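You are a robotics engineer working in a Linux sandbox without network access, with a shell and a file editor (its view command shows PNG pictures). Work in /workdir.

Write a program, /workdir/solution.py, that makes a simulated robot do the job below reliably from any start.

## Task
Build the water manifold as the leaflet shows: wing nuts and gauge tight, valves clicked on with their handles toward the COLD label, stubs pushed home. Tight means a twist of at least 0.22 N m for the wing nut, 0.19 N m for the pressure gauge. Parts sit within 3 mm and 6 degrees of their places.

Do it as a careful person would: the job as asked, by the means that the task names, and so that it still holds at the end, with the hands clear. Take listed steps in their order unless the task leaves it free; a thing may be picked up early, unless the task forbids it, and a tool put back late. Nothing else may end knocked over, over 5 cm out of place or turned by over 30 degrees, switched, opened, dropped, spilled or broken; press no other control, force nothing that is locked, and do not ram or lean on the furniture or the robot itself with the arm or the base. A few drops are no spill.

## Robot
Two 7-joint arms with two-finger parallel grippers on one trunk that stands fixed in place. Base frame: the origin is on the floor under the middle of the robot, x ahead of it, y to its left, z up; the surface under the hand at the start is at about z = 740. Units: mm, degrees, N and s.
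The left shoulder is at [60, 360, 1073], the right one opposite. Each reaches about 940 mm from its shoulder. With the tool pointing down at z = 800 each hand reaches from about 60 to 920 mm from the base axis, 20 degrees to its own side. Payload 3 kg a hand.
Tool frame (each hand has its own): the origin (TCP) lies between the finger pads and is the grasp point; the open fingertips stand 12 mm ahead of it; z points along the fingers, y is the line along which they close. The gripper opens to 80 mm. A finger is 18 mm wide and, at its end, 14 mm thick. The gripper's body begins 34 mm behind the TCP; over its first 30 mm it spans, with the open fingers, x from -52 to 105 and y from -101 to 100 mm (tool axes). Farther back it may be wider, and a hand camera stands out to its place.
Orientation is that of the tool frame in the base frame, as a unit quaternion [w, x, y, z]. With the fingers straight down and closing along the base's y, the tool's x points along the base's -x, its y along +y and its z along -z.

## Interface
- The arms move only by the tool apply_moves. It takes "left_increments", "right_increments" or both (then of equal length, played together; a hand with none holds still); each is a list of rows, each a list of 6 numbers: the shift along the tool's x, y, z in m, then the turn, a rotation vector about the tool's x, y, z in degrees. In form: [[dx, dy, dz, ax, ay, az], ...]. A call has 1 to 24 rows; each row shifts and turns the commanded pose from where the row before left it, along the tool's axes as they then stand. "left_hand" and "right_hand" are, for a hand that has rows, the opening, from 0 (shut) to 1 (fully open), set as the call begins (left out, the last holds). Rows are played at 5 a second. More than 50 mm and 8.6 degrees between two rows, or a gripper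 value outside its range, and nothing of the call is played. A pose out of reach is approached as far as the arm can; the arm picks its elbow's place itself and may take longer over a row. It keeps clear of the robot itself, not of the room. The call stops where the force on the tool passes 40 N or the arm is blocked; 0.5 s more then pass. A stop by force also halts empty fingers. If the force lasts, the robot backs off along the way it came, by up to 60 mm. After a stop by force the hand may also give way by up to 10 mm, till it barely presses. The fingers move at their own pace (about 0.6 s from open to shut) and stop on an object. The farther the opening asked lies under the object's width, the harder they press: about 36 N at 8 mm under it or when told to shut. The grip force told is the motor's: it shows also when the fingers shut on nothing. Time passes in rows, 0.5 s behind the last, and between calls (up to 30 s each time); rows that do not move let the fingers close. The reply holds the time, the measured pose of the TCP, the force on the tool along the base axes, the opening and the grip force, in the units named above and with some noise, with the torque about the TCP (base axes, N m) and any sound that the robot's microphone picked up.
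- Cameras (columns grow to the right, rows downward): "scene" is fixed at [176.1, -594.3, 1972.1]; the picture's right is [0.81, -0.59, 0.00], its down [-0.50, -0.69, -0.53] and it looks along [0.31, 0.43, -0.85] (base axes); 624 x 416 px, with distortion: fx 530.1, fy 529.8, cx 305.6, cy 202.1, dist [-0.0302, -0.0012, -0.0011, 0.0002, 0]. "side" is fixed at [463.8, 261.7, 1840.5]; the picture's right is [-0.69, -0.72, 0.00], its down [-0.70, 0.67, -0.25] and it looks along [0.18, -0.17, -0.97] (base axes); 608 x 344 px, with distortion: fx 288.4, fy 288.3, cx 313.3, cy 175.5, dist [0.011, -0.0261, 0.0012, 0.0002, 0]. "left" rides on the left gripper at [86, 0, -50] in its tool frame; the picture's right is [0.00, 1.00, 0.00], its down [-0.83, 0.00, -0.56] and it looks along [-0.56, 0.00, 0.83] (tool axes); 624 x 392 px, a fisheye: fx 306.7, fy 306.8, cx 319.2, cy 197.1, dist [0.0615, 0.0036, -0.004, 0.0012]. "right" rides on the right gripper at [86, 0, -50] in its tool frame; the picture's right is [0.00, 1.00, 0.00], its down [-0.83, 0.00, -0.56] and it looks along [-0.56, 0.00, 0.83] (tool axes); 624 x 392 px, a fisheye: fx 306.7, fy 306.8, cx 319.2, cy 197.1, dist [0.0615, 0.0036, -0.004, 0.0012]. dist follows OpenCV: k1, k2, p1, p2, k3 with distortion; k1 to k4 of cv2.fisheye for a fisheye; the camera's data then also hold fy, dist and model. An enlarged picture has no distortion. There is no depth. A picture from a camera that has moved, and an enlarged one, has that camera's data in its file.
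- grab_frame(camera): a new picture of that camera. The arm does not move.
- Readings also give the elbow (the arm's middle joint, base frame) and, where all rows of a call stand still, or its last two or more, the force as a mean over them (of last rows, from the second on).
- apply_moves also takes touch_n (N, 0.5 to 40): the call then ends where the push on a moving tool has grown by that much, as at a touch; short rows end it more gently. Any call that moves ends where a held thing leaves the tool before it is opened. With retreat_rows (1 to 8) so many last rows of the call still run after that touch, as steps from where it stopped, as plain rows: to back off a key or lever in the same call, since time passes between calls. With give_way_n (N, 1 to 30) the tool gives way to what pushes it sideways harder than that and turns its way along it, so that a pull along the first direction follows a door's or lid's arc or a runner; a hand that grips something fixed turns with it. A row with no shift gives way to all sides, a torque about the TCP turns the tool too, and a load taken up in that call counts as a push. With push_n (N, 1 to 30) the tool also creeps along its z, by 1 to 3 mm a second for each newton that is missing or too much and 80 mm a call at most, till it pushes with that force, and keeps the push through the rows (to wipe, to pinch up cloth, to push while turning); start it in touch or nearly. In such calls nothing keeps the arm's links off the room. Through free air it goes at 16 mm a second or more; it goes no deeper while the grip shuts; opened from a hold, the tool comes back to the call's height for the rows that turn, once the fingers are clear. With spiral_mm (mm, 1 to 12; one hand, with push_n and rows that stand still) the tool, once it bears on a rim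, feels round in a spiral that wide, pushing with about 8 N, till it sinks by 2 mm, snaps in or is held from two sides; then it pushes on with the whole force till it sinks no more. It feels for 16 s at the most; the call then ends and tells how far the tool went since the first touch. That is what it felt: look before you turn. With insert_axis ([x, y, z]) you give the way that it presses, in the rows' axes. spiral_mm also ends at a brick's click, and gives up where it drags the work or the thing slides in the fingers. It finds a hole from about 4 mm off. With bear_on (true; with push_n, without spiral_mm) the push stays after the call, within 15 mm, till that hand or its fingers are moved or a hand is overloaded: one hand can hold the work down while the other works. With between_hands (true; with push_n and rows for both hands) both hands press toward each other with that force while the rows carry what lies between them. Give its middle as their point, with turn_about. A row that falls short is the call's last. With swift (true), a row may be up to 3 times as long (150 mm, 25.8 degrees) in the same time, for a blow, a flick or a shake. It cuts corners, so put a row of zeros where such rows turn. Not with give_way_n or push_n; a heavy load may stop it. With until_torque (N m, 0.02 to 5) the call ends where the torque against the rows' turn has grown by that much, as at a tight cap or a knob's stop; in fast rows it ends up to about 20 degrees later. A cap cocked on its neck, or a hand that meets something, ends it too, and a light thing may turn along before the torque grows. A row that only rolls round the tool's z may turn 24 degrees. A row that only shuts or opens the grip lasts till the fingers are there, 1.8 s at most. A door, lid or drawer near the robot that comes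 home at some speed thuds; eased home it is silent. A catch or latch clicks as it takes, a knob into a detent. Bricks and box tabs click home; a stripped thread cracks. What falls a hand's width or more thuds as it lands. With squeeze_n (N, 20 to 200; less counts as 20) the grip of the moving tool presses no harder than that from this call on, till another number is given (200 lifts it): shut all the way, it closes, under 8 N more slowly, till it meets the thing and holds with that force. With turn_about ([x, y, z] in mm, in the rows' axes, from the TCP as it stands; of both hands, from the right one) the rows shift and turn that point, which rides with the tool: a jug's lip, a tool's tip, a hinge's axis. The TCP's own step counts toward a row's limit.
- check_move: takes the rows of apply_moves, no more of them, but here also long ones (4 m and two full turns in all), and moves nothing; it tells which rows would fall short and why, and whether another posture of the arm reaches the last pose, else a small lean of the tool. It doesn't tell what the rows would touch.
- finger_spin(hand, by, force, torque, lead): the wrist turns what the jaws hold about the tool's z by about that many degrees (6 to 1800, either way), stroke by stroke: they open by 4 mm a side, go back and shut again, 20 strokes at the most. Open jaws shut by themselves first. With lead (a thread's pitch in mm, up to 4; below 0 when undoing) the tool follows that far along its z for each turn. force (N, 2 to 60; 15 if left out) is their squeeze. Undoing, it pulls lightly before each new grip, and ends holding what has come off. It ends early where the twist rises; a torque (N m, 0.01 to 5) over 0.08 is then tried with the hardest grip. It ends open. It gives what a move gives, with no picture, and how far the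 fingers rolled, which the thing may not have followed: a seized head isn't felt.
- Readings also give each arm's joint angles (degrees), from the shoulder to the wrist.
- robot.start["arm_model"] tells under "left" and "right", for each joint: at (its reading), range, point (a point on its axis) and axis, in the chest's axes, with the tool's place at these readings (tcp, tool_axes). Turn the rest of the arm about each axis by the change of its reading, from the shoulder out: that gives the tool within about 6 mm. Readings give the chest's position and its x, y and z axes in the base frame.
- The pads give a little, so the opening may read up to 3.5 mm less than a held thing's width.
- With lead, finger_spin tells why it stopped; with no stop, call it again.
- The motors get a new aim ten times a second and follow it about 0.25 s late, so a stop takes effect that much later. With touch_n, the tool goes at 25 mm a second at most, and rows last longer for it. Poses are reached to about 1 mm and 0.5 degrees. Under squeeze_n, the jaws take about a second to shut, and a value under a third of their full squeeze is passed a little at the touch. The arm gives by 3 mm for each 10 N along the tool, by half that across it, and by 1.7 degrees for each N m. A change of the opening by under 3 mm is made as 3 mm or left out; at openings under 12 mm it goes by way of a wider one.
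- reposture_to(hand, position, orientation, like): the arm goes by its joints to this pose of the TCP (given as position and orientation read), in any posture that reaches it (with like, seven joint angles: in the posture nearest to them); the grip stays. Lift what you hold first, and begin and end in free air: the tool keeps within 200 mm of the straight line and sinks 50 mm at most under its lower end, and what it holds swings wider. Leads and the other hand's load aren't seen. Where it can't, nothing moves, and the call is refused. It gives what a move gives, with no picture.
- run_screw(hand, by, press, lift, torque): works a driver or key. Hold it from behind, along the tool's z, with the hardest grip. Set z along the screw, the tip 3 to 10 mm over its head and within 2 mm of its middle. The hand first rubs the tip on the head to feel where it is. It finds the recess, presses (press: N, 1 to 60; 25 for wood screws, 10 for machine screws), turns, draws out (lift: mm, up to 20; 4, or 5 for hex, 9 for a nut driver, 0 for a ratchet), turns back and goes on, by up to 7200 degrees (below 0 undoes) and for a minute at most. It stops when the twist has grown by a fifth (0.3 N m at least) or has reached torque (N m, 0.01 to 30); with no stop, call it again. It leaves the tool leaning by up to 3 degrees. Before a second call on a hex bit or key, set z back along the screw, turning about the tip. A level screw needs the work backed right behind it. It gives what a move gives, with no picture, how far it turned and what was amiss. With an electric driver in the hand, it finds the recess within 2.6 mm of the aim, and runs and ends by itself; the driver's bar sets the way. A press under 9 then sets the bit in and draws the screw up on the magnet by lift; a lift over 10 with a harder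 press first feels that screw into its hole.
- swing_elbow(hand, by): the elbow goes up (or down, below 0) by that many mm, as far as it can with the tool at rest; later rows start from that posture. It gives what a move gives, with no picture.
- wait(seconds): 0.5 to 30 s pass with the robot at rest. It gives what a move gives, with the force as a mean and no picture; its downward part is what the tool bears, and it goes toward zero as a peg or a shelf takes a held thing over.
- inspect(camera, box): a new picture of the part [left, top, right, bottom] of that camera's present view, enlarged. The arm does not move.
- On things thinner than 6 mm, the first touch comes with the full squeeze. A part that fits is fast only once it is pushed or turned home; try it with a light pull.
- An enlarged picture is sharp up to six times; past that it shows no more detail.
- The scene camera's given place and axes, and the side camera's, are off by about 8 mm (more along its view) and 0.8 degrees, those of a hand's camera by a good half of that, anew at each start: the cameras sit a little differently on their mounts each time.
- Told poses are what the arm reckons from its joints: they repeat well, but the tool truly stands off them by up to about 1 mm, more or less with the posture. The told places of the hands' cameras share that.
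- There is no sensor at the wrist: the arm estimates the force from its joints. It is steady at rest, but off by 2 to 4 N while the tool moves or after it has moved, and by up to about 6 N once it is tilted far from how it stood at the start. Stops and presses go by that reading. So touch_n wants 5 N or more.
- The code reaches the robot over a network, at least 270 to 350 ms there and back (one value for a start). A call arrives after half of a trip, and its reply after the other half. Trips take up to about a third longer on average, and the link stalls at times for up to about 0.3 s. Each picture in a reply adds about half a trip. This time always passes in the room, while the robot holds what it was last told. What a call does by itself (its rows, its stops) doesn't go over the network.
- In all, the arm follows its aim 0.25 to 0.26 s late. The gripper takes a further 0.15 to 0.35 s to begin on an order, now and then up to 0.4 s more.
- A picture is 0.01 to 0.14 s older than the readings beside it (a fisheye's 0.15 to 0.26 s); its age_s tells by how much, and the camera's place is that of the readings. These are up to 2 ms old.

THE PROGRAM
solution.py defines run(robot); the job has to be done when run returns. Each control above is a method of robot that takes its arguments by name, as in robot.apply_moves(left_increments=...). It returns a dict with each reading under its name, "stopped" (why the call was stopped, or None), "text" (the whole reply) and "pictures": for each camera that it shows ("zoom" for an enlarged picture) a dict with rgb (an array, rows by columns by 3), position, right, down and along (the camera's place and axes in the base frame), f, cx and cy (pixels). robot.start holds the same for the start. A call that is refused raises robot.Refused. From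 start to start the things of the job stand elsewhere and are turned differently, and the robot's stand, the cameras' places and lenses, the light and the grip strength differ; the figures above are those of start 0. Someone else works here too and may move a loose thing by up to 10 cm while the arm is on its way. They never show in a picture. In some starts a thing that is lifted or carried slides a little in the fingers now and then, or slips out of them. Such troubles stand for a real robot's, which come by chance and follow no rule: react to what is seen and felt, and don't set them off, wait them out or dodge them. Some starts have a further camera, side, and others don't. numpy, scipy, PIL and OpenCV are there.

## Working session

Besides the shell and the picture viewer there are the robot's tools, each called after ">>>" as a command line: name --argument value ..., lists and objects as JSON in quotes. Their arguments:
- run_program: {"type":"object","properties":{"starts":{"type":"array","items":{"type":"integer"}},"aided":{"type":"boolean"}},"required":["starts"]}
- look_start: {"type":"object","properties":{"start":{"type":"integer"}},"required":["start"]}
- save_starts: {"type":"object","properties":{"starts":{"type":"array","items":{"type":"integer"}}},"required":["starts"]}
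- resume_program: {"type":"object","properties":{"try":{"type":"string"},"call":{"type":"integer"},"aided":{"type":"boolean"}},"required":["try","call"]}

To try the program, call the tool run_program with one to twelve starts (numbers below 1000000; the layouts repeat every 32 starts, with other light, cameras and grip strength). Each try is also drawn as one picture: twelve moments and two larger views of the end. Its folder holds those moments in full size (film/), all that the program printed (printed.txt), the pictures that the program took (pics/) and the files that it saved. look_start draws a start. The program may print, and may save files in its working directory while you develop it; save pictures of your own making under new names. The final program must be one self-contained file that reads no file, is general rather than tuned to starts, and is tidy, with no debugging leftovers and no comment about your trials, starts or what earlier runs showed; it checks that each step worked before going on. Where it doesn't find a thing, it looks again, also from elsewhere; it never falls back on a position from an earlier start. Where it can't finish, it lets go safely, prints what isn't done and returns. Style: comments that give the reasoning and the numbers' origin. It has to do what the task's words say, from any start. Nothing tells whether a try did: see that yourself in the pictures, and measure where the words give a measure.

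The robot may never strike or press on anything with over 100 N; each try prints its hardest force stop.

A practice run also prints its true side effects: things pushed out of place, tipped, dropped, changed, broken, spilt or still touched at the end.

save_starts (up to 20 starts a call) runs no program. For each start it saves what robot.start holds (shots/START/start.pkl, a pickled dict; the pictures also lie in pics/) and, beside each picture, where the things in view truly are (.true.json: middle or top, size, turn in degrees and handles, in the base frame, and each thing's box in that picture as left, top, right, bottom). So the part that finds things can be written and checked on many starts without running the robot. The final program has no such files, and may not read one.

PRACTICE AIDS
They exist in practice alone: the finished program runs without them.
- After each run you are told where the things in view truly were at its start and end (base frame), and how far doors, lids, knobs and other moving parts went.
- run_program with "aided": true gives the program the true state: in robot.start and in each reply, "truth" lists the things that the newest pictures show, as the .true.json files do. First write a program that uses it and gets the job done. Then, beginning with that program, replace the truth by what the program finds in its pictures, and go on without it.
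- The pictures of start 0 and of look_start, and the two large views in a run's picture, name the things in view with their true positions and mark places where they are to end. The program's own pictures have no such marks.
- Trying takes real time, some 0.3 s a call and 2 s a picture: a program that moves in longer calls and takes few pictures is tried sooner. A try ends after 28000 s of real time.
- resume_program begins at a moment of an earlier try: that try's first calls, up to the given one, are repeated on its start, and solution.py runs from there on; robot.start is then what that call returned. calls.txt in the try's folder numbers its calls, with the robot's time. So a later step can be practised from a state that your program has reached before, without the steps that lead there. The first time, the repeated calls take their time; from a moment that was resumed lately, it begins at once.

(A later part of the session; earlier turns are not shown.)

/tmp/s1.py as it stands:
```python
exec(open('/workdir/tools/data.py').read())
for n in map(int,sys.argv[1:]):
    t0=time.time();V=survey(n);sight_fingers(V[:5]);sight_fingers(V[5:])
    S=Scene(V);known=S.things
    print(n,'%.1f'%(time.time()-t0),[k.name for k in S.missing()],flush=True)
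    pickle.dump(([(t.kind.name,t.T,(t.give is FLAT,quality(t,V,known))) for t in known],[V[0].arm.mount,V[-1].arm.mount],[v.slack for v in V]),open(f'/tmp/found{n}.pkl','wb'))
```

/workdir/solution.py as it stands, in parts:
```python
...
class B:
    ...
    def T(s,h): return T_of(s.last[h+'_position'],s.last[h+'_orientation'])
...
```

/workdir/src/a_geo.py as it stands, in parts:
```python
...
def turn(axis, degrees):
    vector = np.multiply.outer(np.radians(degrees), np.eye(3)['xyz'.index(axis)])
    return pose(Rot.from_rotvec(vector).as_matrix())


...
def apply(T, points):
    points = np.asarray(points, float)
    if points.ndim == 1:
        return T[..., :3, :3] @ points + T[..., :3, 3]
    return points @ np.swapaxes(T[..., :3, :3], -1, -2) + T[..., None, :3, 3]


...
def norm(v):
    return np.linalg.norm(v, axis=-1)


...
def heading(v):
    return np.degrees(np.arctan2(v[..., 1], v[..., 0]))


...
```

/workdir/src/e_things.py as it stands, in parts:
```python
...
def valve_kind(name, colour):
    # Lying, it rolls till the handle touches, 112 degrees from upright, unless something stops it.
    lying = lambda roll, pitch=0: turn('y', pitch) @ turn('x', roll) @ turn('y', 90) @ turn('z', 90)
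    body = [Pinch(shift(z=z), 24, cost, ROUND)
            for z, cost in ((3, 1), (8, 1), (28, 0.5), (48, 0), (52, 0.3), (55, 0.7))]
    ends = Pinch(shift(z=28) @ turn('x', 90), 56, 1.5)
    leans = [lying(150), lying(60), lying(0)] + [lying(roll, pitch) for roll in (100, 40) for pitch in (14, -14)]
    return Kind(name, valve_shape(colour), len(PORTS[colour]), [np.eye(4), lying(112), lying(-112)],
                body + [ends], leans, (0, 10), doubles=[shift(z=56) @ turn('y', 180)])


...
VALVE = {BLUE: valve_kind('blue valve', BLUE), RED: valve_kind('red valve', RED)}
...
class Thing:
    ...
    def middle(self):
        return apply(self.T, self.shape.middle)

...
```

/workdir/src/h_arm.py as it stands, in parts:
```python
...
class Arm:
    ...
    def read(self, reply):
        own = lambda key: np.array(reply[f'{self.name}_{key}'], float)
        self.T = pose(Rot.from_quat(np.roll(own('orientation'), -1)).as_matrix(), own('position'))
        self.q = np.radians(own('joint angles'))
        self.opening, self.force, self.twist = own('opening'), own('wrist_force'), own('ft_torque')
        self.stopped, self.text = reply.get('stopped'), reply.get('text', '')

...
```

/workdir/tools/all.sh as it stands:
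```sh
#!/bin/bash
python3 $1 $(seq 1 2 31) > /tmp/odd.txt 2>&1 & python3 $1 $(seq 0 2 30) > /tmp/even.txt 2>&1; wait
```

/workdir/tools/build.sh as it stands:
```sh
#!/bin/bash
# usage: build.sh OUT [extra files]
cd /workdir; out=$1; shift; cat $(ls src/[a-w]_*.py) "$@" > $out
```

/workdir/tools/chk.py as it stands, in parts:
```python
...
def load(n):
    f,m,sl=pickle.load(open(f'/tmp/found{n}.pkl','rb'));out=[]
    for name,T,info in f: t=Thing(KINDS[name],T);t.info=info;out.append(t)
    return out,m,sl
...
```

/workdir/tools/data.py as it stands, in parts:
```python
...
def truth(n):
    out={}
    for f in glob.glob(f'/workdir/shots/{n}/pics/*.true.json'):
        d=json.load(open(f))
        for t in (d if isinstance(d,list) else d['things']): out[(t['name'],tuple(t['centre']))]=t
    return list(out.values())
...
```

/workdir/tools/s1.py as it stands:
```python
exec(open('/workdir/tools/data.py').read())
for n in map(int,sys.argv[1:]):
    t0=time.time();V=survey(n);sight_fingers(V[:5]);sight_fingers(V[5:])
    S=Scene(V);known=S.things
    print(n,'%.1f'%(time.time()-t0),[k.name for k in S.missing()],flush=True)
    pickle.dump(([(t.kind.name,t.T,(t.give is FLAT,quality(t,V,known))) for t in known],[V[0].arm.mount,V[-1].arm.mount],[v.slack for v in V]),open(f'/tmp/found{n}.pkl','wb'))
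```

```bash
cd /workdir; python3 tools/chk.py; cat > /tmp/v1.py <<'E'
__name__='x';exec(open('/workdir/tools/chk.py').read())
for n in range(0,8):
    th,_,_=load(n);tr=[x for x in truth(n) if x['name']=='shutoff valve']
    for t in th:
        if t.kind in VALVE.values():
            x=min(tr,key=lambda x:norm(x['centre']-t.middle))
            up=t.T[2,:3]
            print(n,t.kind.name,'flat' if t.info[0] else 'loose','q%.2f'%t.info[1],'up',up,'roll %.0f'%np.degrees(np.arctan2(up[0],-up[1])),'axis z %.1f'%apply(t.T,[0,0,28])[2],'| d',apply(inv(t.T),x['centre']),'tilt',x['tilt'],'z',x['centre'][2],x.get('size'))
E
python3 /tmp/v1.py
```

```text
0 22 red valve q0.36 d4 tilt90/92 dy0
1 22 blue valve q0.34 d4 tilt90/92 dy0; blue valve q0.31 d4 tilt90/92 dy0
2 22 blue valve q0.37 d4 tilt90/92 dy0; red valve q0.36 d4 tilt90/92 dy0; blue valve q0.34 d3 tilt90/92 dy0
3 22 red valve q0.33 d4 tilt90/92 dy0; blue valve q0.32 d4 tilt90/92 dy0
4 22 
5 22 blue valve q0.37 d4 tilt90/92 dy0
6 22 red valve q0.40 d4 tilt90/92 dy0; red valve q0.34 d4 tilt90/92 dy0
7 22 blue valve q0.34 d4 tilt90/92 dy0
8 22 
9 22 blue valve q0.33 d5 tilt90/92 dy0; blue valve q0.31 d4 tilt90/92 dy0
10 22 red valve q0.35 d4 tilt90/92 dy0
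11 22 blue valve q0.37 d3 tilt92/92 dy0
12 22 blue valve q0.36 d4 tilt90/92 dy0; blue valve q0.32 d4 tilt90/92 dy0
13 22 red valve q0.43 d4 tilt90/92 dy0; blue valve q0.36 d4 tilt90/92 dy0
14 22 blue valve q0.31 d4 tilt90/92 dy0
15 22 red valve q0.38 d4 tilt90/92 dy0; blue valve q0.33 d4 tilt90/92 dy0; red valve q0.33 d4 tilt90/92 dy0
16 22 red valve q0.36 d4 tilt90/92 dy0; blue valve q0.35 d4 tilt90/92 dy0; red valve q0.31 d4 tilt90/92 dy0
17 22 red valve q0.36 d5 tilt90/92 dy0; blue valve q0.34 d4 tilt90/92 dy0
18 22 blue valve q0.45 d3 tilt90/91 dy0; red valve q0.40 d3 tilt90/91 dy0; blue valve q0.41 d3 tilt92/92 dy0; red valve q0.34 d5 tilt90/92 dy0; blue valve q0.23 d5 tilt90/92 dy0
19 22 red valve q0.37 d4 tilt90/92 dy0
20 22 
21 22 red valve q0.33 d4 tilt90/92 dy0; blue valve q0.32 d7 tilt91/90 dy0
22 22 red valve q0.45 d5 tilt90/92 dy0
23 22 red valve q0.36 d4 tilt90/92 dy0
24 22 red valve q0.36 d4 tilt90/92 dy0; blue valve q0.33 d4 tilt90/92 dy0
25 22 blue valve q0.34; blue valve q0.31 d3 tilt90/92 dy0; red valve q0.31 d4 tilt90/92 dy0
26 22 blue valve q0.34 d5 tilt90/92 dy0; blue valve q0.32 d4 tilt90/92 dy0
27 22 red valve q0.35 d4 tilt90/92 dy0; blue valve q0.35 d4 tilt90/92 dy0; blue valve q0.31 d4 tilt90/92 dy0
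28 22 blue valve q0.31 d5 tilt90/92 dy0
29 22 red valve q0.32 d4 tilt90/92 dy0
30 22 strap q0.64 d3 tilt0/0 dy0; red valve q0.39 d5 tilt90/92 dy0; blue valve q0.34 d4 tilt90/92 dy0
31 22 
0 red valve loose q0.54 up [ 0.96  0.29 -0.03] roll 107 axis z 752.5 | d [ 0.   -5.15 27.78] tilt 92 z 751.0 [25.0, 37.0, 56.0]
0 blue valve loose q0.53 up [ 0.98  0.19 -0.02] roll 101 axis z 762.4 | d [-0.19 -6.25 28.03] tilt 91 z 761.0 [25.0, 37.0, 56.0]
0 blue valve loose q0.51 up [ 0.95  0.31 -0.03] roll 108 axis z 762.9 | d [-0.91 -6.41 29.3 ] tilt 92 z 760.0 [25.0, 37.0, 56.0]
0 blue valve loose q0.46 up [ 0.82  0.49 -0.3 ] roll 121 axis z 759.7 | d [-0.8  -6.82 26.95] tilt 106 z 756.0 [25.0, 37.0, 56.0]
0 red valve flat q0.36 up [ 0.93 -0.37 -0.  ] roll 68 axis z 753.0 | d [-3.98 -4.49 29.48] tilt 92 z 751.0 [25.0, 37.0, 56.0]
1 red valve loose q0.51 up [ 0.88  0.43 -0.2 ] roll 116 axis z 758.2 | d [-1.98 -6.25 27.15] tilt 101 z 754.0 [25.0, 37.0, 56.0]
1 red valve loose q0.51 up [ 0.95  0.3  -0.04] roll 107 axis z 753.7 | d [-0.76 -6.53 29.57] tilt 92 z 751.0 [25.0, 37.0, 56.0]
1 blue valve loose q0.47 up [ 0.96  0.27 -0.01] roll 106 axis z 753.2 | d [-0.9  -4.94 28.55] tilt 92 z 751.0 [25.0, 37.0, 56.0]
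1 blue valve flat q0.34 up [ 0.93 -0.37 -0.  ] roll 68 axis z 753.1 | d [-3.45 -3.07 28.37] tilt 92 z 751.0 [25.0, 37.0, 56.0]
1 blue valve flat q0.31 up [ 0.93 -0.37 -0.  ] roll 68 axis z 752.9 | d [-3.99 -4.72 28.81] tilt 92 z 751.0 [25.0, 37.0, 56.0]
2 red valve loose q0.52 up [ 0.98  0.18 -0.01] roll 100 axis z 762.8 | d [-0.88 -5.4  28.36] tilt 91 z 761.0 [25.0, 37.0, 56.0]
2 blue valve loose q0.48 up [ 0.97  0.25 -0.03] roll 105 axis z 752.5 | d [-0.05 -5.66 27.64] tilt 92 z 751.0 [25.0, 37.0, 56.0]
2 blue valve flat q0.37 up [ 0.93 -0.37 -0.  ] roll 68 axis z 752.8 | d [-3.42 -3.75 27.48] tilt 92 z 751.0 [25.0, 37.0, 56.0]
2 red valve flat q0.36 up [ 0.93 -0.38 -0.  ] roll 68 axis z 752.6 | d [-3.54 -4.58 27.7 ] tilt 92 z 751.0 [25.0, 37.0, 56.0]
2 blue valve flat q0.34 up [ 0.93 -0.37 -0.  ] roll 68 axis z 752.4 | d [-3.16 -4.16 27.89] tilt 92 z 751.0 [25.0, 37.0, 56.0]
3 blue valve loose q0.48 up [0.86 0.43 0.28] roll 117 axis z 759.4 | d [-0.06 -6.97 26.84] tilt 74 z 756.0 [25.0, 37.0, 56.0]
3 red valve loose q0.49 up [ 0.97  0.23 -0.05] roll 104 axis z 762.8 | d [-0.15 -7.04 28.16] tilt 92 z 761.0 [25.0, 37.0, 56.0]
3 blue valve loose q0.44 up [ 0.95  0.31 -0.05] roll 108 axis z 753.4 | d [-0.68 -5.98 26.14] tilt 92 z 751.0 [25.0, 37.0, 56.0]
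3 red valve flat q0.33 up [ 0.93 -0.37 -0.  ] roll 68 axis z 752.5 | d [-3.86 -5.59 29.54] tilt 92 z 751.0 [25.0, 37.0, 56.0]
3 blue valve flat q0.32 up [ 0.93 -0.37 -0.  ] roll 68 axis z 752.5 | d [-3.59 -4.77 28.39] tilt 92 z 751.0 [25.0, 37.0, 56.0]
4 blue valve loose q0.52 up [ 0.95  0.32 -0.03] roll 109 axis z 751.7 | d [ 1.02 -5.3  26.59] tilt 92 z 751.0 [25.0, 37.0, 56.0]
4 red valve loose q0.50 up [ 0.99 -0.15 -0.02] roll 81 axis z 752.0 | d [ 0.22 -5.55 30.26] tilt 91 z 753.0 [25.0, 37.0, 56.0]
4 blue valve loose q0.50 up [ 0.96  0.27 -0.04] roll 106 axis z 753.0 | d [-0.07 -6.95 29.86] tilt 92 z 751.0 [25.0, 37.0, 56.0]
4 blue valve loose q0.48 up [ 0.95  0.31 -0.03] roll 108 axis z 753.1 | d [-0.69 -4.67 28.3 ] tilt 92 z 751.0 [25.0, 37.0, 56.0]
4 red valve loose q0.44 up [ 0.95  0.3  -0.02] roll 107 axis z 751.8 | d [ 1.27 -6.79 26.57] tilt 92 z 751.0 [25.0, 37.0, 56.0]
5 red valve loose q0.54 up [ 0.95  0.29 -0.04] roll 107 axis z 753.0 | d [-0.31 -5.45 29.76] tilt 92 z 751.0 [25.0, 37.0, 56.0]
5 red valve loose q0.56 up [ 0.96  0.28 -0.02] roll 106 axis z 752.8 | d [-0.19 -5.47 29.71] tilt 92 z 751.0 [25.0, 37.0, 56.0]
5 blue valve loose q0.48 up [ 0.97  0.26 -0.03] roll 105 axis z 752.3 | d [ 0.16 -5.82 26.64] tilt 92 z 751.0 [25.0, 37.0, 56.0]
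5 blue valve loose q0.46 up [ 0.96  0.29 -0.03] roll 107 axis z 753.0 | d [-0.48 -5.34 28.91] tilt 92 z 751.0 [25.0, 37.0, 56.0]
5 blue valve flat q0.37 up [ 0.93 -0.37  0.  ] roll 68 axis z 752.8 | d [-3.93 -4.99 28.76] tilt 92 z 751.0 [25.0, 37.0, 56.0]
6 blue valve loose q0.49 up [ 0.96  0.29 -0.03] roll 107 axis z 752.9 | d [-0.1  -5.97 29.04] tilt 92 z 751.0 [25.0, 37.0, 56.0]
6 blue valve loose q0.46 up [ 0.32  0.95 -0.03] roll 162 axis z 762.6 | d [ 2.05 -5.5  28.34] tilt 92 z 758.0 [25.0, 37.0, 56.0]
6 blue valve loose q0.45 up [ 0.97 -0.04  0.22] roll 88 axis z 757.8 | d [-1.17 -6.56 28.31] tilt 78 z 757.0 [25.0, 37.0, 56.0]
6 red valve flat q0.40 up [ 0.93 -0.38 -0.  ] roll 68 axis z 752.8 | d [-4.02 -5.02 26.88] tilt 92 z 751.0 [25.0, 37.0, 56.0]
6 red valve flat q0.34 up [ 0.93 -0.37 -0.  ] roll 68 axis z 752.7 | d [-3.25 -3.59 28.24] tilt 92 z 751.0 [25.0, 37.0, 56.0]
7 red valve loose q0.46 up [ 0.96  0.29 -0.02] roll 107 axis z 753.6 | d [-0.88 -6.28 27.62] tilt 92 z 751.0 [25.0, 37.0, 56.0]
7 blue valve loose q0.45 up [ 0.98 -0.18 -0.01] roll 80 axis z 753.6 | d [-1.86 -6.86 28.21] tilt 91 z 753.0 [25.0, 37.0, 56.0]
7 blue valve loose q0.41 up [ 0.99 -0.16 -0.  ] roll 81 axis z 754.0 | d [-1.96 -5.88 28.54] tilt 91 z 753.0 [25.0, 37.0, 56.0]
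7 red valve loose q0.40 up [0.82 0.57 0.02] roll 125 axis z 754.1 | d [ 0.25 -5.83 28.2 ] tilt 91 z 751.0 [25.0, 37.0, 56.0]
7 blue valve flat q0.34 up [ 0.93 -0.37 -0.  ] roll 68 axis z 752.7 | d [-3.87 -5.   28.87] tilt 92 z 751.0 [25.0, 37.0, 56.0]
```

```bash
cd /workdir; python3 - <<'E'
import re
p='src/e_things.py';s=open(p).read()
s=s.replace("""    # Lying, it rolls till the handle touches, 112 degrees from upright, unless something stops it.
    lying = lambda roll, pitch=0: turn('y', pitch) @ turn('x', roll) @ turn('y', 90) @ turn('z', 90)
""","""    # Lying, it rolls till the handle touches, 107 degrees from the top, unless something stops it.
    lying = lambda roll, pitch=2: turn('y', pitch) @ turn('x', roll) @ turn('y', 90) @ turn('z', -90)
""")
s=s.replace("""    leans = [lying(150), lying(60), lying(0)] + [lying(roll, pitch) for roll in (100, 40) for pitch in (14, -14)]
""","""    leans = [lying(roll) for roll in (165, 70, 10)] + [lying(roll, pitch) for roll in (120, 80) for pitch in (14, -14)]
""")
s=s.replace("lying(112), lying(-112)","lying(107), lying(-107)")
open(p,'w').write(s)
E
cat > /tmp/v2.py <<'E'
exec(open('/workdir/tools/data.py').read())
print(VALVE[RED].rests[:,2,:3], VALVE[RED].rests[:,2,3])
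E
python3 /tmp/v2.py; (tools/all.sh tools/s1.py &) ; sleep 1
```

```text
Traceback (most recent call last):
  File "/tmp/v2.py", line 2, in <module>
    print(VALVE[RED].rests[:,2,:3], VALVE[RED].rests[:,2,3])
          ~~~~~~~~~~~~~~~~^^^^^^^^
TypeError: list indices must be integers or slices, not tuple
```

```bash
cd /workdir; ls -t /tmp/e*.py | head -20; ls runs; for f in $(grep -l until_torque /tmp/e*.py | tail -3); do echo "## $f"; cat $f; done
```

```text
/tmp/e12.py
/tmp/e11.py
/tmp/e10.py
/tmp/e9.py
/tmp/e8.py
/tmp/e7.py
/tmp/e6.py
/tmp/e5.py
/tmp/e4.py
/tmp/e3.py
/tmp/e2.py
/tmp/e1.py
002_start1
004_start2
005_start2
006_start2
007_start0
007_start1
007_start10
007_start11
007_start2
007_start3
007_start4
007_start5
007_start6
007_start7
007_start8
007_start9
008_start0
009_start0
010_start0
011_start0
012_start0
013_start0
014_start0
015_start0
016_start0
017_start0
018_start0
019_start0
020_start0
021_start0
022_start0
023_start0
024_start0
025_start44
025_start45
025_start46
025_start47
025_start48
025_start49
025_start50
025_start51
025_start52
025_start53
025_start54
025_start55
026_start56
026_start57
026_start58
026_start59
026_start60
026_start61
026_start62
026_start63
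## /tmp/e4.py
def tq(arm,tag): print('   ',tag,'p',arm.T[:3,3],'yaw %.0f'%heading(arm.T[:3,0]),'q7 %.0f'%np.degrees(arm.q[6]),'F',arm.force,'M',arm.twist,'open',arm.opening,(arm.stopped or '')[:90],*re.findall(r'(?:sound|heard).*',arm.text))
def run(robot):
    L,R=setup(robot);R.wood=L.wood=(0.2,0.25)
    R.rest(3);tq(R,'rest');print(R.text)
    for i in range(8):
        ok=R.move(shift(z=-1.5)@R.aim,stride=.75,touch_n=6);tq(R,'down')
        if not ok or R.force[2]>6: break
    R.rest(3);tq(R,'rest')
    v=R.picture(R.T[:3,3],50);cv2.imwrite('n0.png',v.rgb[...,::-1])
    for i in range(4):
        R.play([[0,0,0,0,0,15]]*3,until_torque=.3,push_n=4);tq(R,'turn');
    print(R.text)
## /tmp/e5.py
def tq(arm,tag): print('   ',tag,'p',arm.T[:3,3],'yaw %.0f'%heading(arm.T[:3,0]),'F',arm.force,'Mz',arm.twist[2],'open',arm.opening,(arm.stopped or '')[:190],*re.findall(r'(?:sound|heard).*',arm.text))
def run(robot):
    L,R=setup(robot);R.wood=L.wood=(0.2,0.25)
    R.rest(opening=56);R.rest(2);R.aim=R.T
    base=shift(679.9,-55.9,824)@turn('z',-90)@DOWN@turn('z',180)@turn('z',180)
    print(six(R.T,base@turn('z',180)))
    if abs(six(R.T,base@turn('z',180))[5])>20: base=base@turn('z',180)
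    R.move(base@turn('z',180))
    for k in range(18):
        R.play([[0,0,0,0,0,-22.5]]*8);R.rest(opening=0);o=R.opening;m=R.twist[2]
        ok=R.play([[0,0,.000625/12,0,0,15]]*12,until_torque=.2);tq(R,'%.1f %.2f turn'%(o,m))
        if not ok:
            R.rest(3);tq(R,'rest');break
        R.rest(opening=56)
## /tmp/e6.py
def tq(arm,tag): print(tag,arm.T[:3,3],'yaw %.1f'%heading(arm.T[:3,0]),'Mz',arm.twist[2],'o',arm.opening,(arm.stopped or '')[:60],*re.findall(r'(?:sound|heard).*',arm.text))
def run(robot):
    L,R=setup(robot);R.wood=L.wood=(0.2,0.25)
    A=R
    A.rest(opening=56);A.move(shift(z=60)@A.aim)
    m=[]
    for i in range(8): A.rest();m.append(np.r_[A.T[:3,3],A.twist[2]])
    print(np.array(m).T)
    for k in range(2):
        A.play([[0,0,0,0,0,-22.5]]*8);tq(A,'back');A.rest(opening=0);tq(A,'shut')
        A.play([[0,0,0,0,0,15]]*12,until_torque=.2);tq(A,'turn')
        A.rest(opening=56);tq(A,'open')
    A.play([[0,0,0,0,0,-22.5]]*8)
    for step in(15,5,1.5):
        m=[]
        for i in range(7): A.play([[0,0,0,0,0,step]]);m.append(A.twist[2])
        print(step,np.array(m))
    m=[]
    for i in range(7): A.play([[0,0,0,0,0,-3]]);m.append(A.twist[2])
    print(np.array(m))
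    for thr in(.05,.08,.12,.16):
        A.play([[0,0,0,0,0,-22.5]]*5);A.play([[0,0,0,0,0,5]]*22,until_torque=thr);tq(A,'thr %.2f'%thr)
```

```bash
cd /workdir; python3 - <<'E'
import pickle,numpy as np
s=pickle.load(open('shots/0/start.pkl','rb'));print(s.keys());print(s['arm_model']['left']['range']);print(s['pictures']['left'].keys());print(s['text'][:1500])
E
grep -h -i "stop\|off \[" runs/0{12,13,14,15,16,17,18,19,20,21,22,23,24}*/printed.txt | cut -c1-260 | sort | uniq | shuf -n 45 --random-source=solution.py
```

```text
dict_keys(['stopped', 'text', 't', 'left_position', 'left_orientation', 'left_wrist_force', 'left_ft_torque', 'left_opening', 'left_finger_force', 'left_joint angles', 'left_elbow', 'right_position', 'right_orientation', 'right_wrist_force', 'right_ft_torque', 'right_opening', 'right_finger_force', 'right_joint angles', 'right_elbow', 'chest position', 'chest axes', 'pictures', 'arm_model'])
[[-164.0, 164.0], [-99.0, 99.0], [-164.0, 164.0], [6.0, 174.0], [-164.0, 164.0], [-33.0, 179.0], [-209.0, 119.0]]
dict_keys(['position', 'right', 'down', 'along', 'f', 'cx', 'cy', 'fy', 'dist', 'model', 'age_s', 'rgb'])
t: 0.0
left_position: [500.5, 177.0, 1075.3]
left_orientation: [0.0, 0.001, 1.0, 0.0]
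left_wrist_force: [0.0, 0.0, 0.0]
left_ft_torque: [0.0, 0.0, 0.0]
left_opening: 80.0
left_finger_force: 0.0
left_joint angles: [16.0, -12.2, 6.2, 131.6, 1.5, 60.6, 21.3]
left_elbow: [70.0, 348.2, 1399.0]
right_position: [547.0, -273.4, 1014.6]
right_orientation: [0.0, 0.001, 1.0, 0.0]
right_wrist_force: [0.0, 0.0, 0.0]
right_ft_torque: [0.0, 0.0, 0.0]
right_opening: 80.0
right_finger_force: 0.1
right_joint angles: [5.8, -5.1, 4.3, 133.4, 0.5, 51.6, 9.8]
right_elbow: [113.0, -348.1, 1395.2]
chest position: [0.2, 0.1, 1073.0]
chest axes: [[1.0, -0.0004, 0.0], [0.0004, 1.0, 0.0], [0.0, 0.0, 1.0]]
    down p [679.2 -56.5 826. ] yaw -90 q7 -74 F [-1.4  2.5 -0.9] M [-0.43 -0.21 -0.07] open 42.6 stopped in row 2 (right hand): the force on the tool changed by as much as was asked; the 
   off [-8.17 -5.29 18.79  0.65 -0.68 -0.25]
turn [636.2 -13.5 830.9] yaw 178.6 F [-1.5  0.4 -2.2] Mz -0.09 o 48.6 stopped in row 10 (left hand): the torque grew by the amount asked; the commanded pose is now the measured one
   off [ 0.25 -0.13 -0.51  0.03  0.08  0.19]
thr 0.08 [681.2 -56.9 873.8] yaw 20.1 Mz 0.09 o 56.3 stopped in row 4 (right hand): the torque grew by the amount
272.9 ['stopped', 'text', 't', 'stops so far', 'fingers rolled', 'strokes', 'pictures']
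   off [ 0.89  0.04 17.88  0.03 -0.16 -0.11]
thr 0.05 [681.3 -57.8 873.9] yaw -77.3 Mz -0.13 o 56.3 stopped in row 11 (right hand): the torque grew by the amoun
253.7 ['stopped', 'text', 't', 'stops so far', 'fingers rolled', 'strokes', 'pictures']
valve down p [800.  253.6 762.4] F [-2.9 -0.1 -0.1] M [-0.01 -0.23  0.1 ] open 37.8 stopped in row 1 (left hand): the force on the tool changed by as much as was asked; the commanded pose now lies on the row's line, as far along as the tool got
   off [-0.93  0.28 -5.1   0.01 -0.08  0.08]
stand near p [477.3 293.6 799.3] F [-1.5  0.6 -1.2] M [-0.15 -0.24 -0.08] open 22.4 stopped in row 3 (left hand): the force on the tool changed by as much as was asked; the commanded pose now lies on the row's line, as far along as the tool got
strap touch p [660.4 182.6 814.3] F [-0.8  1.5  0.1] M [-0.32 -0.27  0.  ] open 23.7 stopped in row 24 (right hand): the force on the tool changed by as much as was asked; the commanded pose now lies on the row's line, as far along as the tool got
294.5 ['stopped', 'text', 't', 'stops so far', 'fingers rolled', 'strokes', 'pictures']
    turn p [684.1 -56.4 810. ] yaw 173 F [ 1.1  2.2 -1.2] Mz -0.08 open 0.0 stopped in row 7 (right hand): the torque grew by the amount asked; the commanded pose is now the measured one
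turn [635.8 -14.1 836.7] yaw -114.9 F [-2.  -1.3 -1.7] Mz -0.05 o 48.6 stopped in row 5 (left hand): the torque grew by the amount asked; the commanded pose is now the measured one
   off [ 1.46  0.5   9.69 -0.02 -0.23 -0.14]
hot down p [826.6 -18.7 783.2] F [-0.7  3.8  0.3] M [-0.29 -0.02 -0.17] open 24.0 stopped in row 1 (right hand): the force on the tool changed by as much as was asked; the commanded pose now lies on the row's line, as far along as the tool got
stops so far: 2, the hardest at 40 N
spin 120 p [680.7 -56.5 813.9] F [-0.2  1.2 -0.6] M [-0.16 -0.1  -0.05] open 17.0 fingers rolled: 0.0 strokes: 0 stopped: the grip shut on nothing
    42.6 -0.10 turn p [680.9 -56.  813.7] yaw 163 F [-0.3  2.5 -1. ] Mz -0.01 open 42.6 stopped in row 9 (right hand): the torque grew by the amount asked; the commanded pose is now the measured one
   off [-0.08  0.4   0.67  0.12  0.23  0.05]
   off [-0.18 -0.37  0.37  0.18 -0.29 -0.01]
thr 0.16 [681.  -57.4 873.1] yaw 75.3 Mz -0.01 o 56.3 stopped in row 4 (right hand): the torque grew by the amount
valve2 down p [471.1 289.9 791.7] F [-0.4 -0.3 -0.4] M [-0.05  0.09 -0.03] open 38.4 stopped in row 1 (left hand): the force on the tool changed by as much as was asked; the commanded pose now lies on the row's line, as far along as the tool got
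strap near p [680.6 -55.4 814.7] F [-1.5  2.7 -1. ] M [-0.3  -0.24 -0.06] open 23.7 stopped in row 4 (right hand): the force on the tool changed by as much as was asked; the commanded pose now lies on the row's line, as far along as the tool got
```

```bash
cd /workdir; for r in 012 021 022 023 024; do echo "== $r"; cut -c1-200 runs/${r}_start0/printed.txt | head -42; done; cat /tmp/e10.py | cut -c1-260
```

```text
== 012
hot seen [-1.45  0.04  0.35 -0.09 -0.   -0.09] score 0.84
hot down p [826.6 -18.7 783.2] F [-0.7  3.8  0.3] M [-0.29 -0.02 -0.17] open 24.0 stopped in row 1 (right hand): the force on the tool changed by as much as was asked; the commanded pose now lies on t
hot shut p [825.9 -19.7 783.2] F [-0.4  6.   1.9] M [-0.45  0.08 -0.24] open 12.2
lifted p [806.1 -19.5 887.9] F [-0.8  3.1 -4.5] M [-0.47 -0.07 -0.22] open 12.2
over p [718.5  18.2 836.7] F [ 0.1  3.1 -2.8] M [-0.51  0.06 -0.18] open 12.2
hot slid (tool axes) [ 1.3   0.67  0.39  0.2   1.58 -0.72] score 0.75 aim-told [-0.38 -0.05  0.13]
hot near p [718.5  17.8 810. ] F [ 0.4  1.6 -1.5] M [-0.32  0.26 -0.17] open 12.2
hot touch p [718.7  17.6 807.6] F [-2.2  2.7  4.9] M [-0.27  0.02 -0.31] open 12.2
   off [-0.18 -0.37  0.37  0.18 -0.29 -0.01]
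placed [ 0.56  0.1  -0.18  0.05  0.08  0.03]
strap0 seen [-0.17  1.75 -0.6  -0.08  0.02  0.02] score 0.63
strap0 down p [ 710.5 -344.   754.7] F [-1.2  1.4 -0.8] M [-0.24 -0.23  0.04] open 36.2
strap0 shut p [ 710.4 -344.1  754.9] F [-0.9  1.9  0.4] M [-0.33 -0.19  0.06] open 23.7
over p [679.1 -55.5 831.6] F [-1.6  1.7 -1.9] M [-0.2  -0.34 -0.01] open 23.7
strap0 slid (tool axes) [ 0.08 -0.06 -0.08  0.4   0.61  0.13] score 0.49 aim-told [ 0.01  0.62 -0.72]
strap near p [680.6 -55.4 814.7] F [-1.5  2.7 -1. ] M [-0.3  -0.24 -0.06] open 23.7 stopped in row 4 (right hand): the force on the tool changed by as much as was asked; the commanded pose now lies on
   off [ 0.89  0.04 17.88  0.03 -0.16 -0.11]
placed [ 1.86  0.48 18.82 -1.62 18.48  0.06]
strap1 seen [ 0.42  1.58 -0.44 -0.08  0.03 -0.14] score 0.64
strap1 down p [ 621.5 -188.2  754.2] F [-2.1  2.1 -1. ] M [-0.18 -0.34  0.05] open 35.5
strap1 shut p [ 621.3 -188.1  754.3] F [-2.4  2.2 -1.1] M [-0.2  -0.38  0.01] open 23.7
over p [656.6 184.9 881.9] F [ 0.2  2.6 -2.3] M [-0.32 -0.04 -0.02] open 23.7 right hand out of reach, approached as far as the arm can: row 2 (row 2: the arm is stretched; short by 13.0 mm and 0.0 de
strap1 slid (tool axes) [ 1.64  0.07 -0.8   0.04 -0.02  0.21] score 0.70 aim-told [-0.2   0.06 -0.37]
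strap near p [658.9 183.8 852. ] F [ 1.1  1.2 -2.4] M [-0.22  0.04  0.02] open 23.7 right hand out of reach, approached as far as the arm can: row 6 (row 6: the arm is stretched; short by 5.0 mm and 0
strap touch p [660.4 182.6 814.3] F [-0.8  1.5  0.1] M [-0.32 -0.27  0.  ] open 23.7 stopped in row 24 (right hand): the force on the tool changed by as much as was asked; the commanded pose now lies 
   off [-8.17 -5.29 18.79  0.65 -0.68 -0.25]
placed [-0.56 -2.16 -2.59 -3.64 -1.92  1.19]
== 021
valve 0.34921664774911265 [827.7  250.05 741.99] [0.99 0.1  0.11] [-0.1   0.99  0.02]
valve 0.5103861014755404 [819.53 250.42 753.05] [-1.   -0.09 -0.03] [-0.09  0.99 -0.03]
az 5.453461883655075
cam z [824.74 256.48 853.16] True
valve seen [ -0.2   -0.69  -0.01 -14.47  -1.51  -0.5 ] score 0.56
valve down p [800.  253.6 762.4] F [-2.9 -0.1 -0.1] M [-0.01 -0.23  0.1 ] open 37.8 stopped in row 1 (left hand): the force on the tool changed by as much as was asked; the commanded pose now lies on 
valve shut p [800.  253.8 762.4] F [-1.9 -0.7  3.7] M [-0.14 -0.38  0.1 ] open 22.4
valve slid (tool axes) [0.01 2.15 0.51 4.18 0.75 2.9 ] score 0.53 aim-told [ 0.22  2.41 -1.38]
tilt 47.682276111089806 cam [540.16 332.62 746.16] True
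Traceback (most recent call last):
  File "solution.py", line 706, in run
    L.move(shift(z=60)@L.aim);rep(L,shift(z=130)@tool);L.move(shift(z=15)@tool);lower(L,tool,'stand',over=2);L.rest(opening=50);L.move(shift(z=90)@L.aim)
                              ~~~^^^^^^^^^^^^^^^^^^^^^
  File "solution.py", line 619, in rep
    arm.reposture(T,q)
    ~~~~~~~~~~~~~^^^^^
  File "solution.py", line 593, in reposture
    self.read(self.robot.reposture_to(
              ~~~~~~~~~~~~~~~~~~~~~~~^
Refused: it found no way there; nothing moved
== 022
valve slid (tool axes) [ 1.53 -2.91 -0.06  1.79  1.52  0.21] score 0.63 aim-told [0.47 0.36 0.23]
[[ 0.58  0.37 -0.72 27.47]
 [ 0.56 -0.83  0.02 -0.39]
 [-0.59 -0.42 -0.69 40.64]
 [ 0.    0.    0.    1.  ]]
tilt 41.63234143403116 cam [587.53 320.65 761.09]
over [476.8 293.  804.1] yaw 12.0 F [-0.4 -0.8 -2.4] Mz -0.01 o 22.4 
stand near p [477.3 293.6 799.3] F [-1.5  0.6 -1.2] M [-0.15 -0.24 -0.08] open 22.4 stopped in row 3 (left hand): the force on the tool changed by as much as was asked; the commanded pose now lies on 
   off [ 1.46  0.5   9.69 -0.02 -0.23 -0.14]
valve2 seen [ 1.53  0.91  0.76  0.04  0.08 -1.03] score 0.56
valve2 down p [471.1 289.9 791.7] F [-0.4 -0.3 -0.4] M [-0.05  0.09 -0.03] open 38.4 stopped in row 1 (left hand): the force on the tool changed by as much as was asked; the commanded pose now lies on
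valve2 shut p [471.6 290.7 793.1] F [-2.1 -0.2  1.3] M [-0.13 -0.14 -0.14] open 22.7
valve2 slid (tool axes) [ 0.82 -0.45  1.11 -0.26  0.24  0.72] score 0.50 aim-told [0.73 1.79 0.39]
port top tool z 857.7632130619183
valve push
[[859.3 857.8 856.3 854.8 853.3 851.8 850.3 848.8 847.3 845.8 844.3 842.8 841.3 839.8 838.3 836.8 835.3 833.8 832.3 830.8 829.3 827.8]
 [859.1 857.8 856.5 855.1 853.6 851.8 850.5 849.3 847.6 845.9 845.  845.  845.  844.9 844.9 844.9 844.8 844.8 844.7 844.6 844.  844. ]
 [ -1.3  -1.1  -0.5  -0.5  -0.9  -1.1  -1.   -1.3  -1.2  -1.8  -1.2   3.1   5.6  10.1  12.6  16.1  18.4  20.6  24.8  26.9  29.4  34.3]
 [  1.3   1.3   1.1   0.9   0.5   0.8   0.9   1.2   0.9   1.5   2.2   2.4   3.2   4.6   5.5   4.6   5.2   5.8   7.2   8.3  10.   11.5]]
valve_done seen [ 0.88 -0.97 -0.51  0.14 -0.01 -0.72] score 0.57
valve at [-74.   -41.18  52.49]
gauge seen [-1.06 -0.08  1.3   0.    0.41 -0.02] score 0.68
gauge down p [813.5 388.9 786.3] F [-1.4 -1.6 -1.4] M [ 0.12 -0.27  0.1 ] open 63.7
gauge shut p [813.5 388.8 786.6] F [-1.4 -1.5 -1.4] M [ 0.1  -0.25  0.05] open 49.0
gauge slid (tool axes) [ 0.51  0.05  0.46  0.25 -0.04  0.66] score 0.65 aim-told [-0.    0.69 -0.47]
port top tool z 851.9912213259669 [ 53.1  40.8 -23.7  93.9  20.3  49.6 111.3]
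gauge push
[[853.5 852.  850.5 849.  847.5 846.  844.5 843.  841.5 840. ]
 [853.5 852.6 850.6 849.3 847.7 846.  844.3 844.3 844.3 844.3]
 [ -3.3  -3.3  -3.7  -4.4  -3.9  -3.8  -3.8  -0.3   2.5   6.1]
 [  2.6   2.8   2.7   2.2   2.1   1.7   2.2   2.6   2.8   4.4]]
gauge end
== 023
open [635.5 -14.  844.2] yaw -90.2 F [-1.4 -0.5 -0.3] Mz 0.08 o 59.8
turn [636.3 -14.1 839.6] yaw 60.3 F [-2.1 -1.4  1.2] Mz 0.08 o 49.0
turn [636.5 -14.2 837.8] yaw 60.3 F [-1.6 -1.8  2. ] Mz 0.0 o 49.0
turn [635.8 -14.1 836.7] yaw -114.9 F [-2.  -1.3 -1.7] Mz -0.05 o 48.6 stopped in row 5 (left hand): the torque grew by the amount asked; the commanded pose is now the measured one
[[-0.06 -0.01 -0.16 -0.12  0.04 -0.05 -0.15  0.   -0.07 -0.07 -0.07 -0.1   0.01 -0.04  0.01 -0.03]
 [ 0.34  0.29  0.14  0.35  0.19  0.02  0.1   0.15  0.23  0.2   0.11  0.16  0.12  0.2   0.18  0.05]]
turn [635.9 -14.1 835.9] yaw 60.5 F [-2.7 -1.1  2.8] Mz -0.23 o 49.0
turn [635.8 -14.4 833.9] yaw 60.7 F [-1.6 -1.2 -0.5] Mz -0.19 o 48.6
turn [635.5 -14.6 832.3] yaw 60.7 F [-1.7 -0.4 -0.7] Mz -0.18 o 49.0
turn [636.2 -13.5 830.9] yaw 178.6 F [-1.5  0.4 -2.2] Mz -0.09 o 48.6 stopped in row 10 (left hand): the torque grew by the amount asked; the commanded pose is now the measured one
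[[0.16 0.23 0.4  1.02]
 [0.68 0.77 1.2  1.75]]
open [636.2 -13.9 830.8] yaw 162.8 F [-1.3 -0.9 -2.8] Mz -0.06 o 60.2
gauge_done seen [-0.68  1.57 -1.5   0.47  0.89  0.  ] score 0.68
[ 77.4  -42.62  52.5 ]
stub seen [ 0.62 -0.58  1.73 -1.44 -0.75 -0.  ] score 0.69
stub down p [ 790.6 -180.7  833.4] F [-1.5  0.8 -0.9] M [-0.22 -0.31  0.15] open 29.8
stub shut p [ 790.6 -180.6  833.5] F [-1.4  0.7 -0.9] M [-0.25 -0.28  0.15] open 15.0
stub slid (tool axes) [ 2.1  -0.18  0.81  0.18  1.68  2.46] score 0.77 aim-told [0.54 0.96 0.71]
valve top tool z 932.0052372617831 [630.53 139.02 791.9 ]
stub push
[[933.  931.  929.  927.  925.  923.  921.  919.  917.  915.  913.  911.  909.  907.  905.  903.  901.  899.  897.  895.  893.  891.  889. ]
 [932.8 931.  928.9 926.9 925.5 923.2 920.9 918.8 916.7 914.5 913.4 913.3 913.3 913.3 913.2 913.5 913.4 913.4 913.3 913.2 913.3 912.6 911.6]
 [ -0.6  -1.1   0.4  -0.5  -1.    0.4  -1.6  -0.9  -0.7  -0.7   0.9   4.8   6.5   9.5  11.9  15.1  17.7  19.8  23.   27.   29.4  31.7  33.2]]
pull
[[913.1 914.6 916.1 917.6 919.1]
 [912.9 914.2 915.7 918.  918.8]
 [  0.8  -0.2  -0.2  -0.3  -1.4]]
stub_done seen [-0.17  0.59  0.78 -0.06 -1.   -0.  ] score 0.76
[-75.37 -41.95  90.46]
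== 024
valve push
[[843.9 841.7 839.5 837.3 835.1 832.9 830.7]
 [844.9 844.9 844.8 844.8 844.9 844.8 843.9]
 [  0.6   5.6  10.5  14.8  21.4  25.4  28.4]]
relax [629.4 138.4 844. ] yaw 92.8 F [-1.8 -0.5  1.7] Mz 0.09 o 22.7
pull
[[844.9 846.9 848.9 850.9]
 [844.4 846.5 848.3 850.6]
 [ -1.9  -2.7  -3.1  -2.6]]
open [629.3 138.5 850.6] yaw 92.8 F [-2.4 -0.4 -1.6] Mz -0.27 o 44.5
stub seen [ 0.85 -0.61  1.82 -1.42 -0.82  0.  ] score 0.66
stub down p [ 813.9 -221.1  833.8] F [ 1.3  3.2 -0.6] M [-0.45  0.06  0.08] open 29.8
stub shut p [ 813.9 -220.9  833.9] F [ 1.6  2.9 -0.3] M [-0.42  0.09  0.1 ] open 15.0
over [630.1 139.5 944.3] yaw 179.8 F [-0.3  3.4 -0.5] Mz -0.02 o 15.0
stub slid (tool axes) [ 2.35 -0.56  0.99  0.42  1.41  1.5 ] score 0.74 aim-told [0.36 0.83 0.67]
valve top tool z 932.0561861691161 [629.77 139.94 791.7 ]
stub push
[[915.6 913.1 910.6 908.1 905.6 903.1 900.6 898.1 895.6 893.1]
 [915.8 913.9 913.8 913.8 913.7 913.7 913.5 913.5 913.4 913.3]
 [ -0.5   1.5   5.3   9.5  12.7  16.5  19.5  23.1  26.7  30.4]]
relax [630.9 140.6 913.6] yaw 180.0 F [1.2 0.1 1.6] Mz 0.0 o 15.0
pull
[[914.3 916.3 918.3 920.3]
 [914.1 916.4 918.4 920.5]
 [  0.3  -0.9  -1.4   0.2]]
open [631.4 141.  920.3] yaw -179.9 F [0.3 1.4 0.3] Mz -0.13 o 30.1
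top push
[[939.8 937.3 934.8 932.3 929.8 927.3 924.8 922.3 919.8 917.3 914.8 912.3 909.8 907.3]
 [939.6 937.2 934.6 932.3 930.7 930.7 930.7 930.7 930.8 930.6 930.7 930.6 930.6 930.9]
 [ -1.8  -1.4   0.4   0.3   2.    5.7  10.   13.3  16.6  19.9  23.9  26.4  31.3  34.1]]
def run(robot):
    L,R=setup(robot);R.wood=L.wood=(0.2,0.25)
    board,cold,hot=assembly();sc=[board,cold];shots=[]
    vs=valve_shape(RED);val=Th(vs,np.eye(4))
    G=inv(shift(800,253.7,762.4)@pose(L.T[:3,:3]))@shift(819.5,250.4,753)@turn('z',185)@turn('y',90)@turn('z',0)@shift(z=-28)
    v=L.picture(apply(L.T@G,[0,0,28]),50);Ts=np.array([v.tool@G@turn('z',r) for r in range(0,360,6)]);G=inv(v.tool)@Ts[like(vs,Ts,v).argmax()]
    G,D=inhand(L,val,G,[],'valve',50);print(G)
    P=shift(470,290,740)@turn('z',heading((turn('y',90)@L.aim@G)[:3,0]));tool=shift(*P[:3,3])@turn('y',-5)@shift(*-P[:3,3])@P@inv(G);tool=shift(z=1)@tool
    print('tilt',angle(tool[:3,2],-UP),'cam',apply(tool,[105,0,-55]))
    L.move(shift(z=180)@tool,shift(z=15)@tool);tq(L,'over');lower(L,tool,'stand',over=2);L.rest(opening=56);L.move(shift(z=90)@L.aim)
    val.T=P;val.give=np.array([10,10,.5,.002,.002,.3])
    goal=board.T@shift(-75,-LANE,24+PORT_TOP)
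    g=min((shift(z=50)@turn('z',a)@DOWN for a in(0,180)),key=lambda g:(goal@g)[0,0])
    L.move(shift(z=80)@val.T@g);G=pick(L,val,val.T@g,26,'valve2')
    L.move(shift(z=130)@L.aim);L.move(shift(z=70)@goal@g);L.move(shift(z=15)@goal@g)
    G,D=inhand(L,val,G,sc,'valve2',60);goal=board.T@shift(-75,-LANE,24+PORT_TOP);print('port top tool z',(goal@inv(G)@D)[2,3])
    L.move(shift(z=3)@goal@inv(G)@D,stride=5);L.rest();pushdown(L,30,1.5,33,'valve push')
    L.rest(opening=45);L.move(shift(z=50)@L.aim);val.T=shift(z=-13)@goal;val.give=np.array([2,2,5,.02,.02,.1]);see(L,val,sc,'valve_done');print('valve at',apply(inv(board.T),val.T[:3,3]));sc.append(val)
    L.move(shift(z=100)@L.aim)
    # gauge
    ga=Th(gauge_shape(),shift(814.4,388.8,740),(10,10,.5,.002,.002,.002));g=shift(z=45)@DOWN
    rep(L,shift(z=100)@ga.T@g);G=pick(L,ga,ga.T@g,52,'gauge')
    goal=shift(*apply(board.T,[GAUGE_PORT,-LANE,24+PORT_TOP]))@turn('z',90)
    L.move(shift(z=150)@L.aim);rep(L,shift(z=90)@goal@g);L.move(shift(z=15)@goal@g)
    G,D=inhand(L,ga,G,sc,'gauge',60);goal=shift(*apply(board.T,[GAUGE_PORT,-LANE,24+PORT_TOP]))@turn('z',heading(ga.T[:3,0]));print('port top tool z',(goal@inv(G)@D)[2,3],np.degrees(L.q))
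    L.move(shift(z=3)@goal@inv(G)@D,stride=5);L.rest();pushdown(L,14,1.5,6,'gauge push')
    print('gauge end')
```

```bash
cd /workdir; cat /tmp/odd.txt /tmp/even.txt | tr '\n' ';'; ls runs/022_start0 runs/022_start0/film; head -60 runs/022_start0/calls.txt | tail -5; grep -n "" runs/022_start0/calls.txt | tail -100 | head -14 | cut -c1-200
```

```text
1 24.4 [];3 25.1 [];5 21.3 [];7 24.9 [];9 23.5 [];11 24.9 [];13 23.8 [];15 23.4 [];17 23.2 [];19 22.7 [];21 26.2 [];23 25.7 [];25 24.8 [];27 26.4 [];29 25.7 [];31 25.9 [];0 24.8 [];2 25.1 [];4 23.5 [];6 25.6 [];8 23.6 [];10 26.5 [];12 25.5 [];14 24.5 [];16 24.4 [];18 24.8 [];20 26.4 [];22 30.0 [];24 24.9 [];26 27.7 [];28 28.1 [];30 25.1 [];runs/022_start0:
calls.txt
film
film.png
gauge_held.png
gauge_pick.png
pics
printed.txt
solution.py
valve2_held.png
valve2_pick.png
valve_done.png
valve_held.png

runs/022_start0/film:
00_58s.png
01_72s.png
02_78s.png
03_91s.png
04_100s.png
05_111s.png
06_118s.png
07_132s.png
08_139s.png
09_157s.png
10_166s.png
11_176s.png
56 90.9 s apply_moves
57 92.4 s apply_moves
58 93.9 s apply_moves
59 95.2 s apply_moves
60 99.9 s apply_moves
20:20 30.2 s apply_moves
21:21 32.0 s apply_moves
22:22 32.4 s inspect
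23:23 33.7 s apply_moves
24:24 35.7 s apply_moves
25:25 37.1 s apply_moves
26:26 38.6 s apply_moves
27:27 38.9 s inspect
28:28 41.3 s apply_moves
29:29 41.7 s inspect
30:30 43.2 s apply_moves
31:31 44.5 s apply_moves
32:32 46.1 s apply_moves
33:33 47.6 s apply_moves
```

```bash
cd /workdir; python3 tools/chk.py; cat > /tmp/v3.py <<'E'
__name__='x';exec(open('/workdir/tools/chk.py').read())
th,_,_=load(0)
for t in th:
    if norm(t.middle[:2]-[560,310])<200: print(t.kind.name,t.middle,heading(t.T[:3,0]))
E
python3 /tmp/v3.py; python3 - <<'E'
import cv2
a=cv2.imread('/workdir/runs/022_start0/film/00_58s.png');b=cv2.imread('/workdir/runs/022_start0/film/01_72s.png');print(a.shape)
import numpy as np
cv2.imwrite('/workdir/v/a.png',np.hstack([a,b]))
E
sed -n 34,44p runs/022_start0/calls.txt
```

```text
0 22 
1 22 
2 22 
3 22 
4 22 red valve q0.39 d3 tilt91/91 dy0
5 22 
6 22 
7 22 blue valve q0.35
8 22 
9 22 
10 22 
11 22 
12 22 
13 22 
14 22 
15 22 
16 22 
17 22 
18 22 blue valve q0.45 d3 tilt90/91 dy0; blue valve q0.38 d3 tilt92/92 dy0
19 22 
20 22 
21 22 
22 22 
23 22 
24 22 
25 22 
26 22 
27 22 
28 22 
29 22 
30 22 strap q0.64 d3 tilt0/0 dy0
31 22 
gauge stand [737.78 330.56 749.96] 0.007696300461906725
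peg board [607.69 382.24 749.82] 109.87491810779738
red valve [515.94 390.38 751.08] 113.723239423992
blue valve [587.27 397.71 761.45] -109.12099615572144
blue valve [595.23 336.36 761.29] -38.71925846292834
blue valve [516.68 480.42 757.05] 153.3968898868408
(400, 640, 3)
34 49.1 s apply_moves
35 51.2 s apply_moves
36 51.5 s inspect
37 53.0 s apply_moves
38 54.6 s apply_moves
39 56.3 s apply_moves
40 57.8 s apply_moves
41 58.1 s inspect
42 62.8 s reposture_to
43 67.0 s reposture_to
44 67.5 s inspect
```

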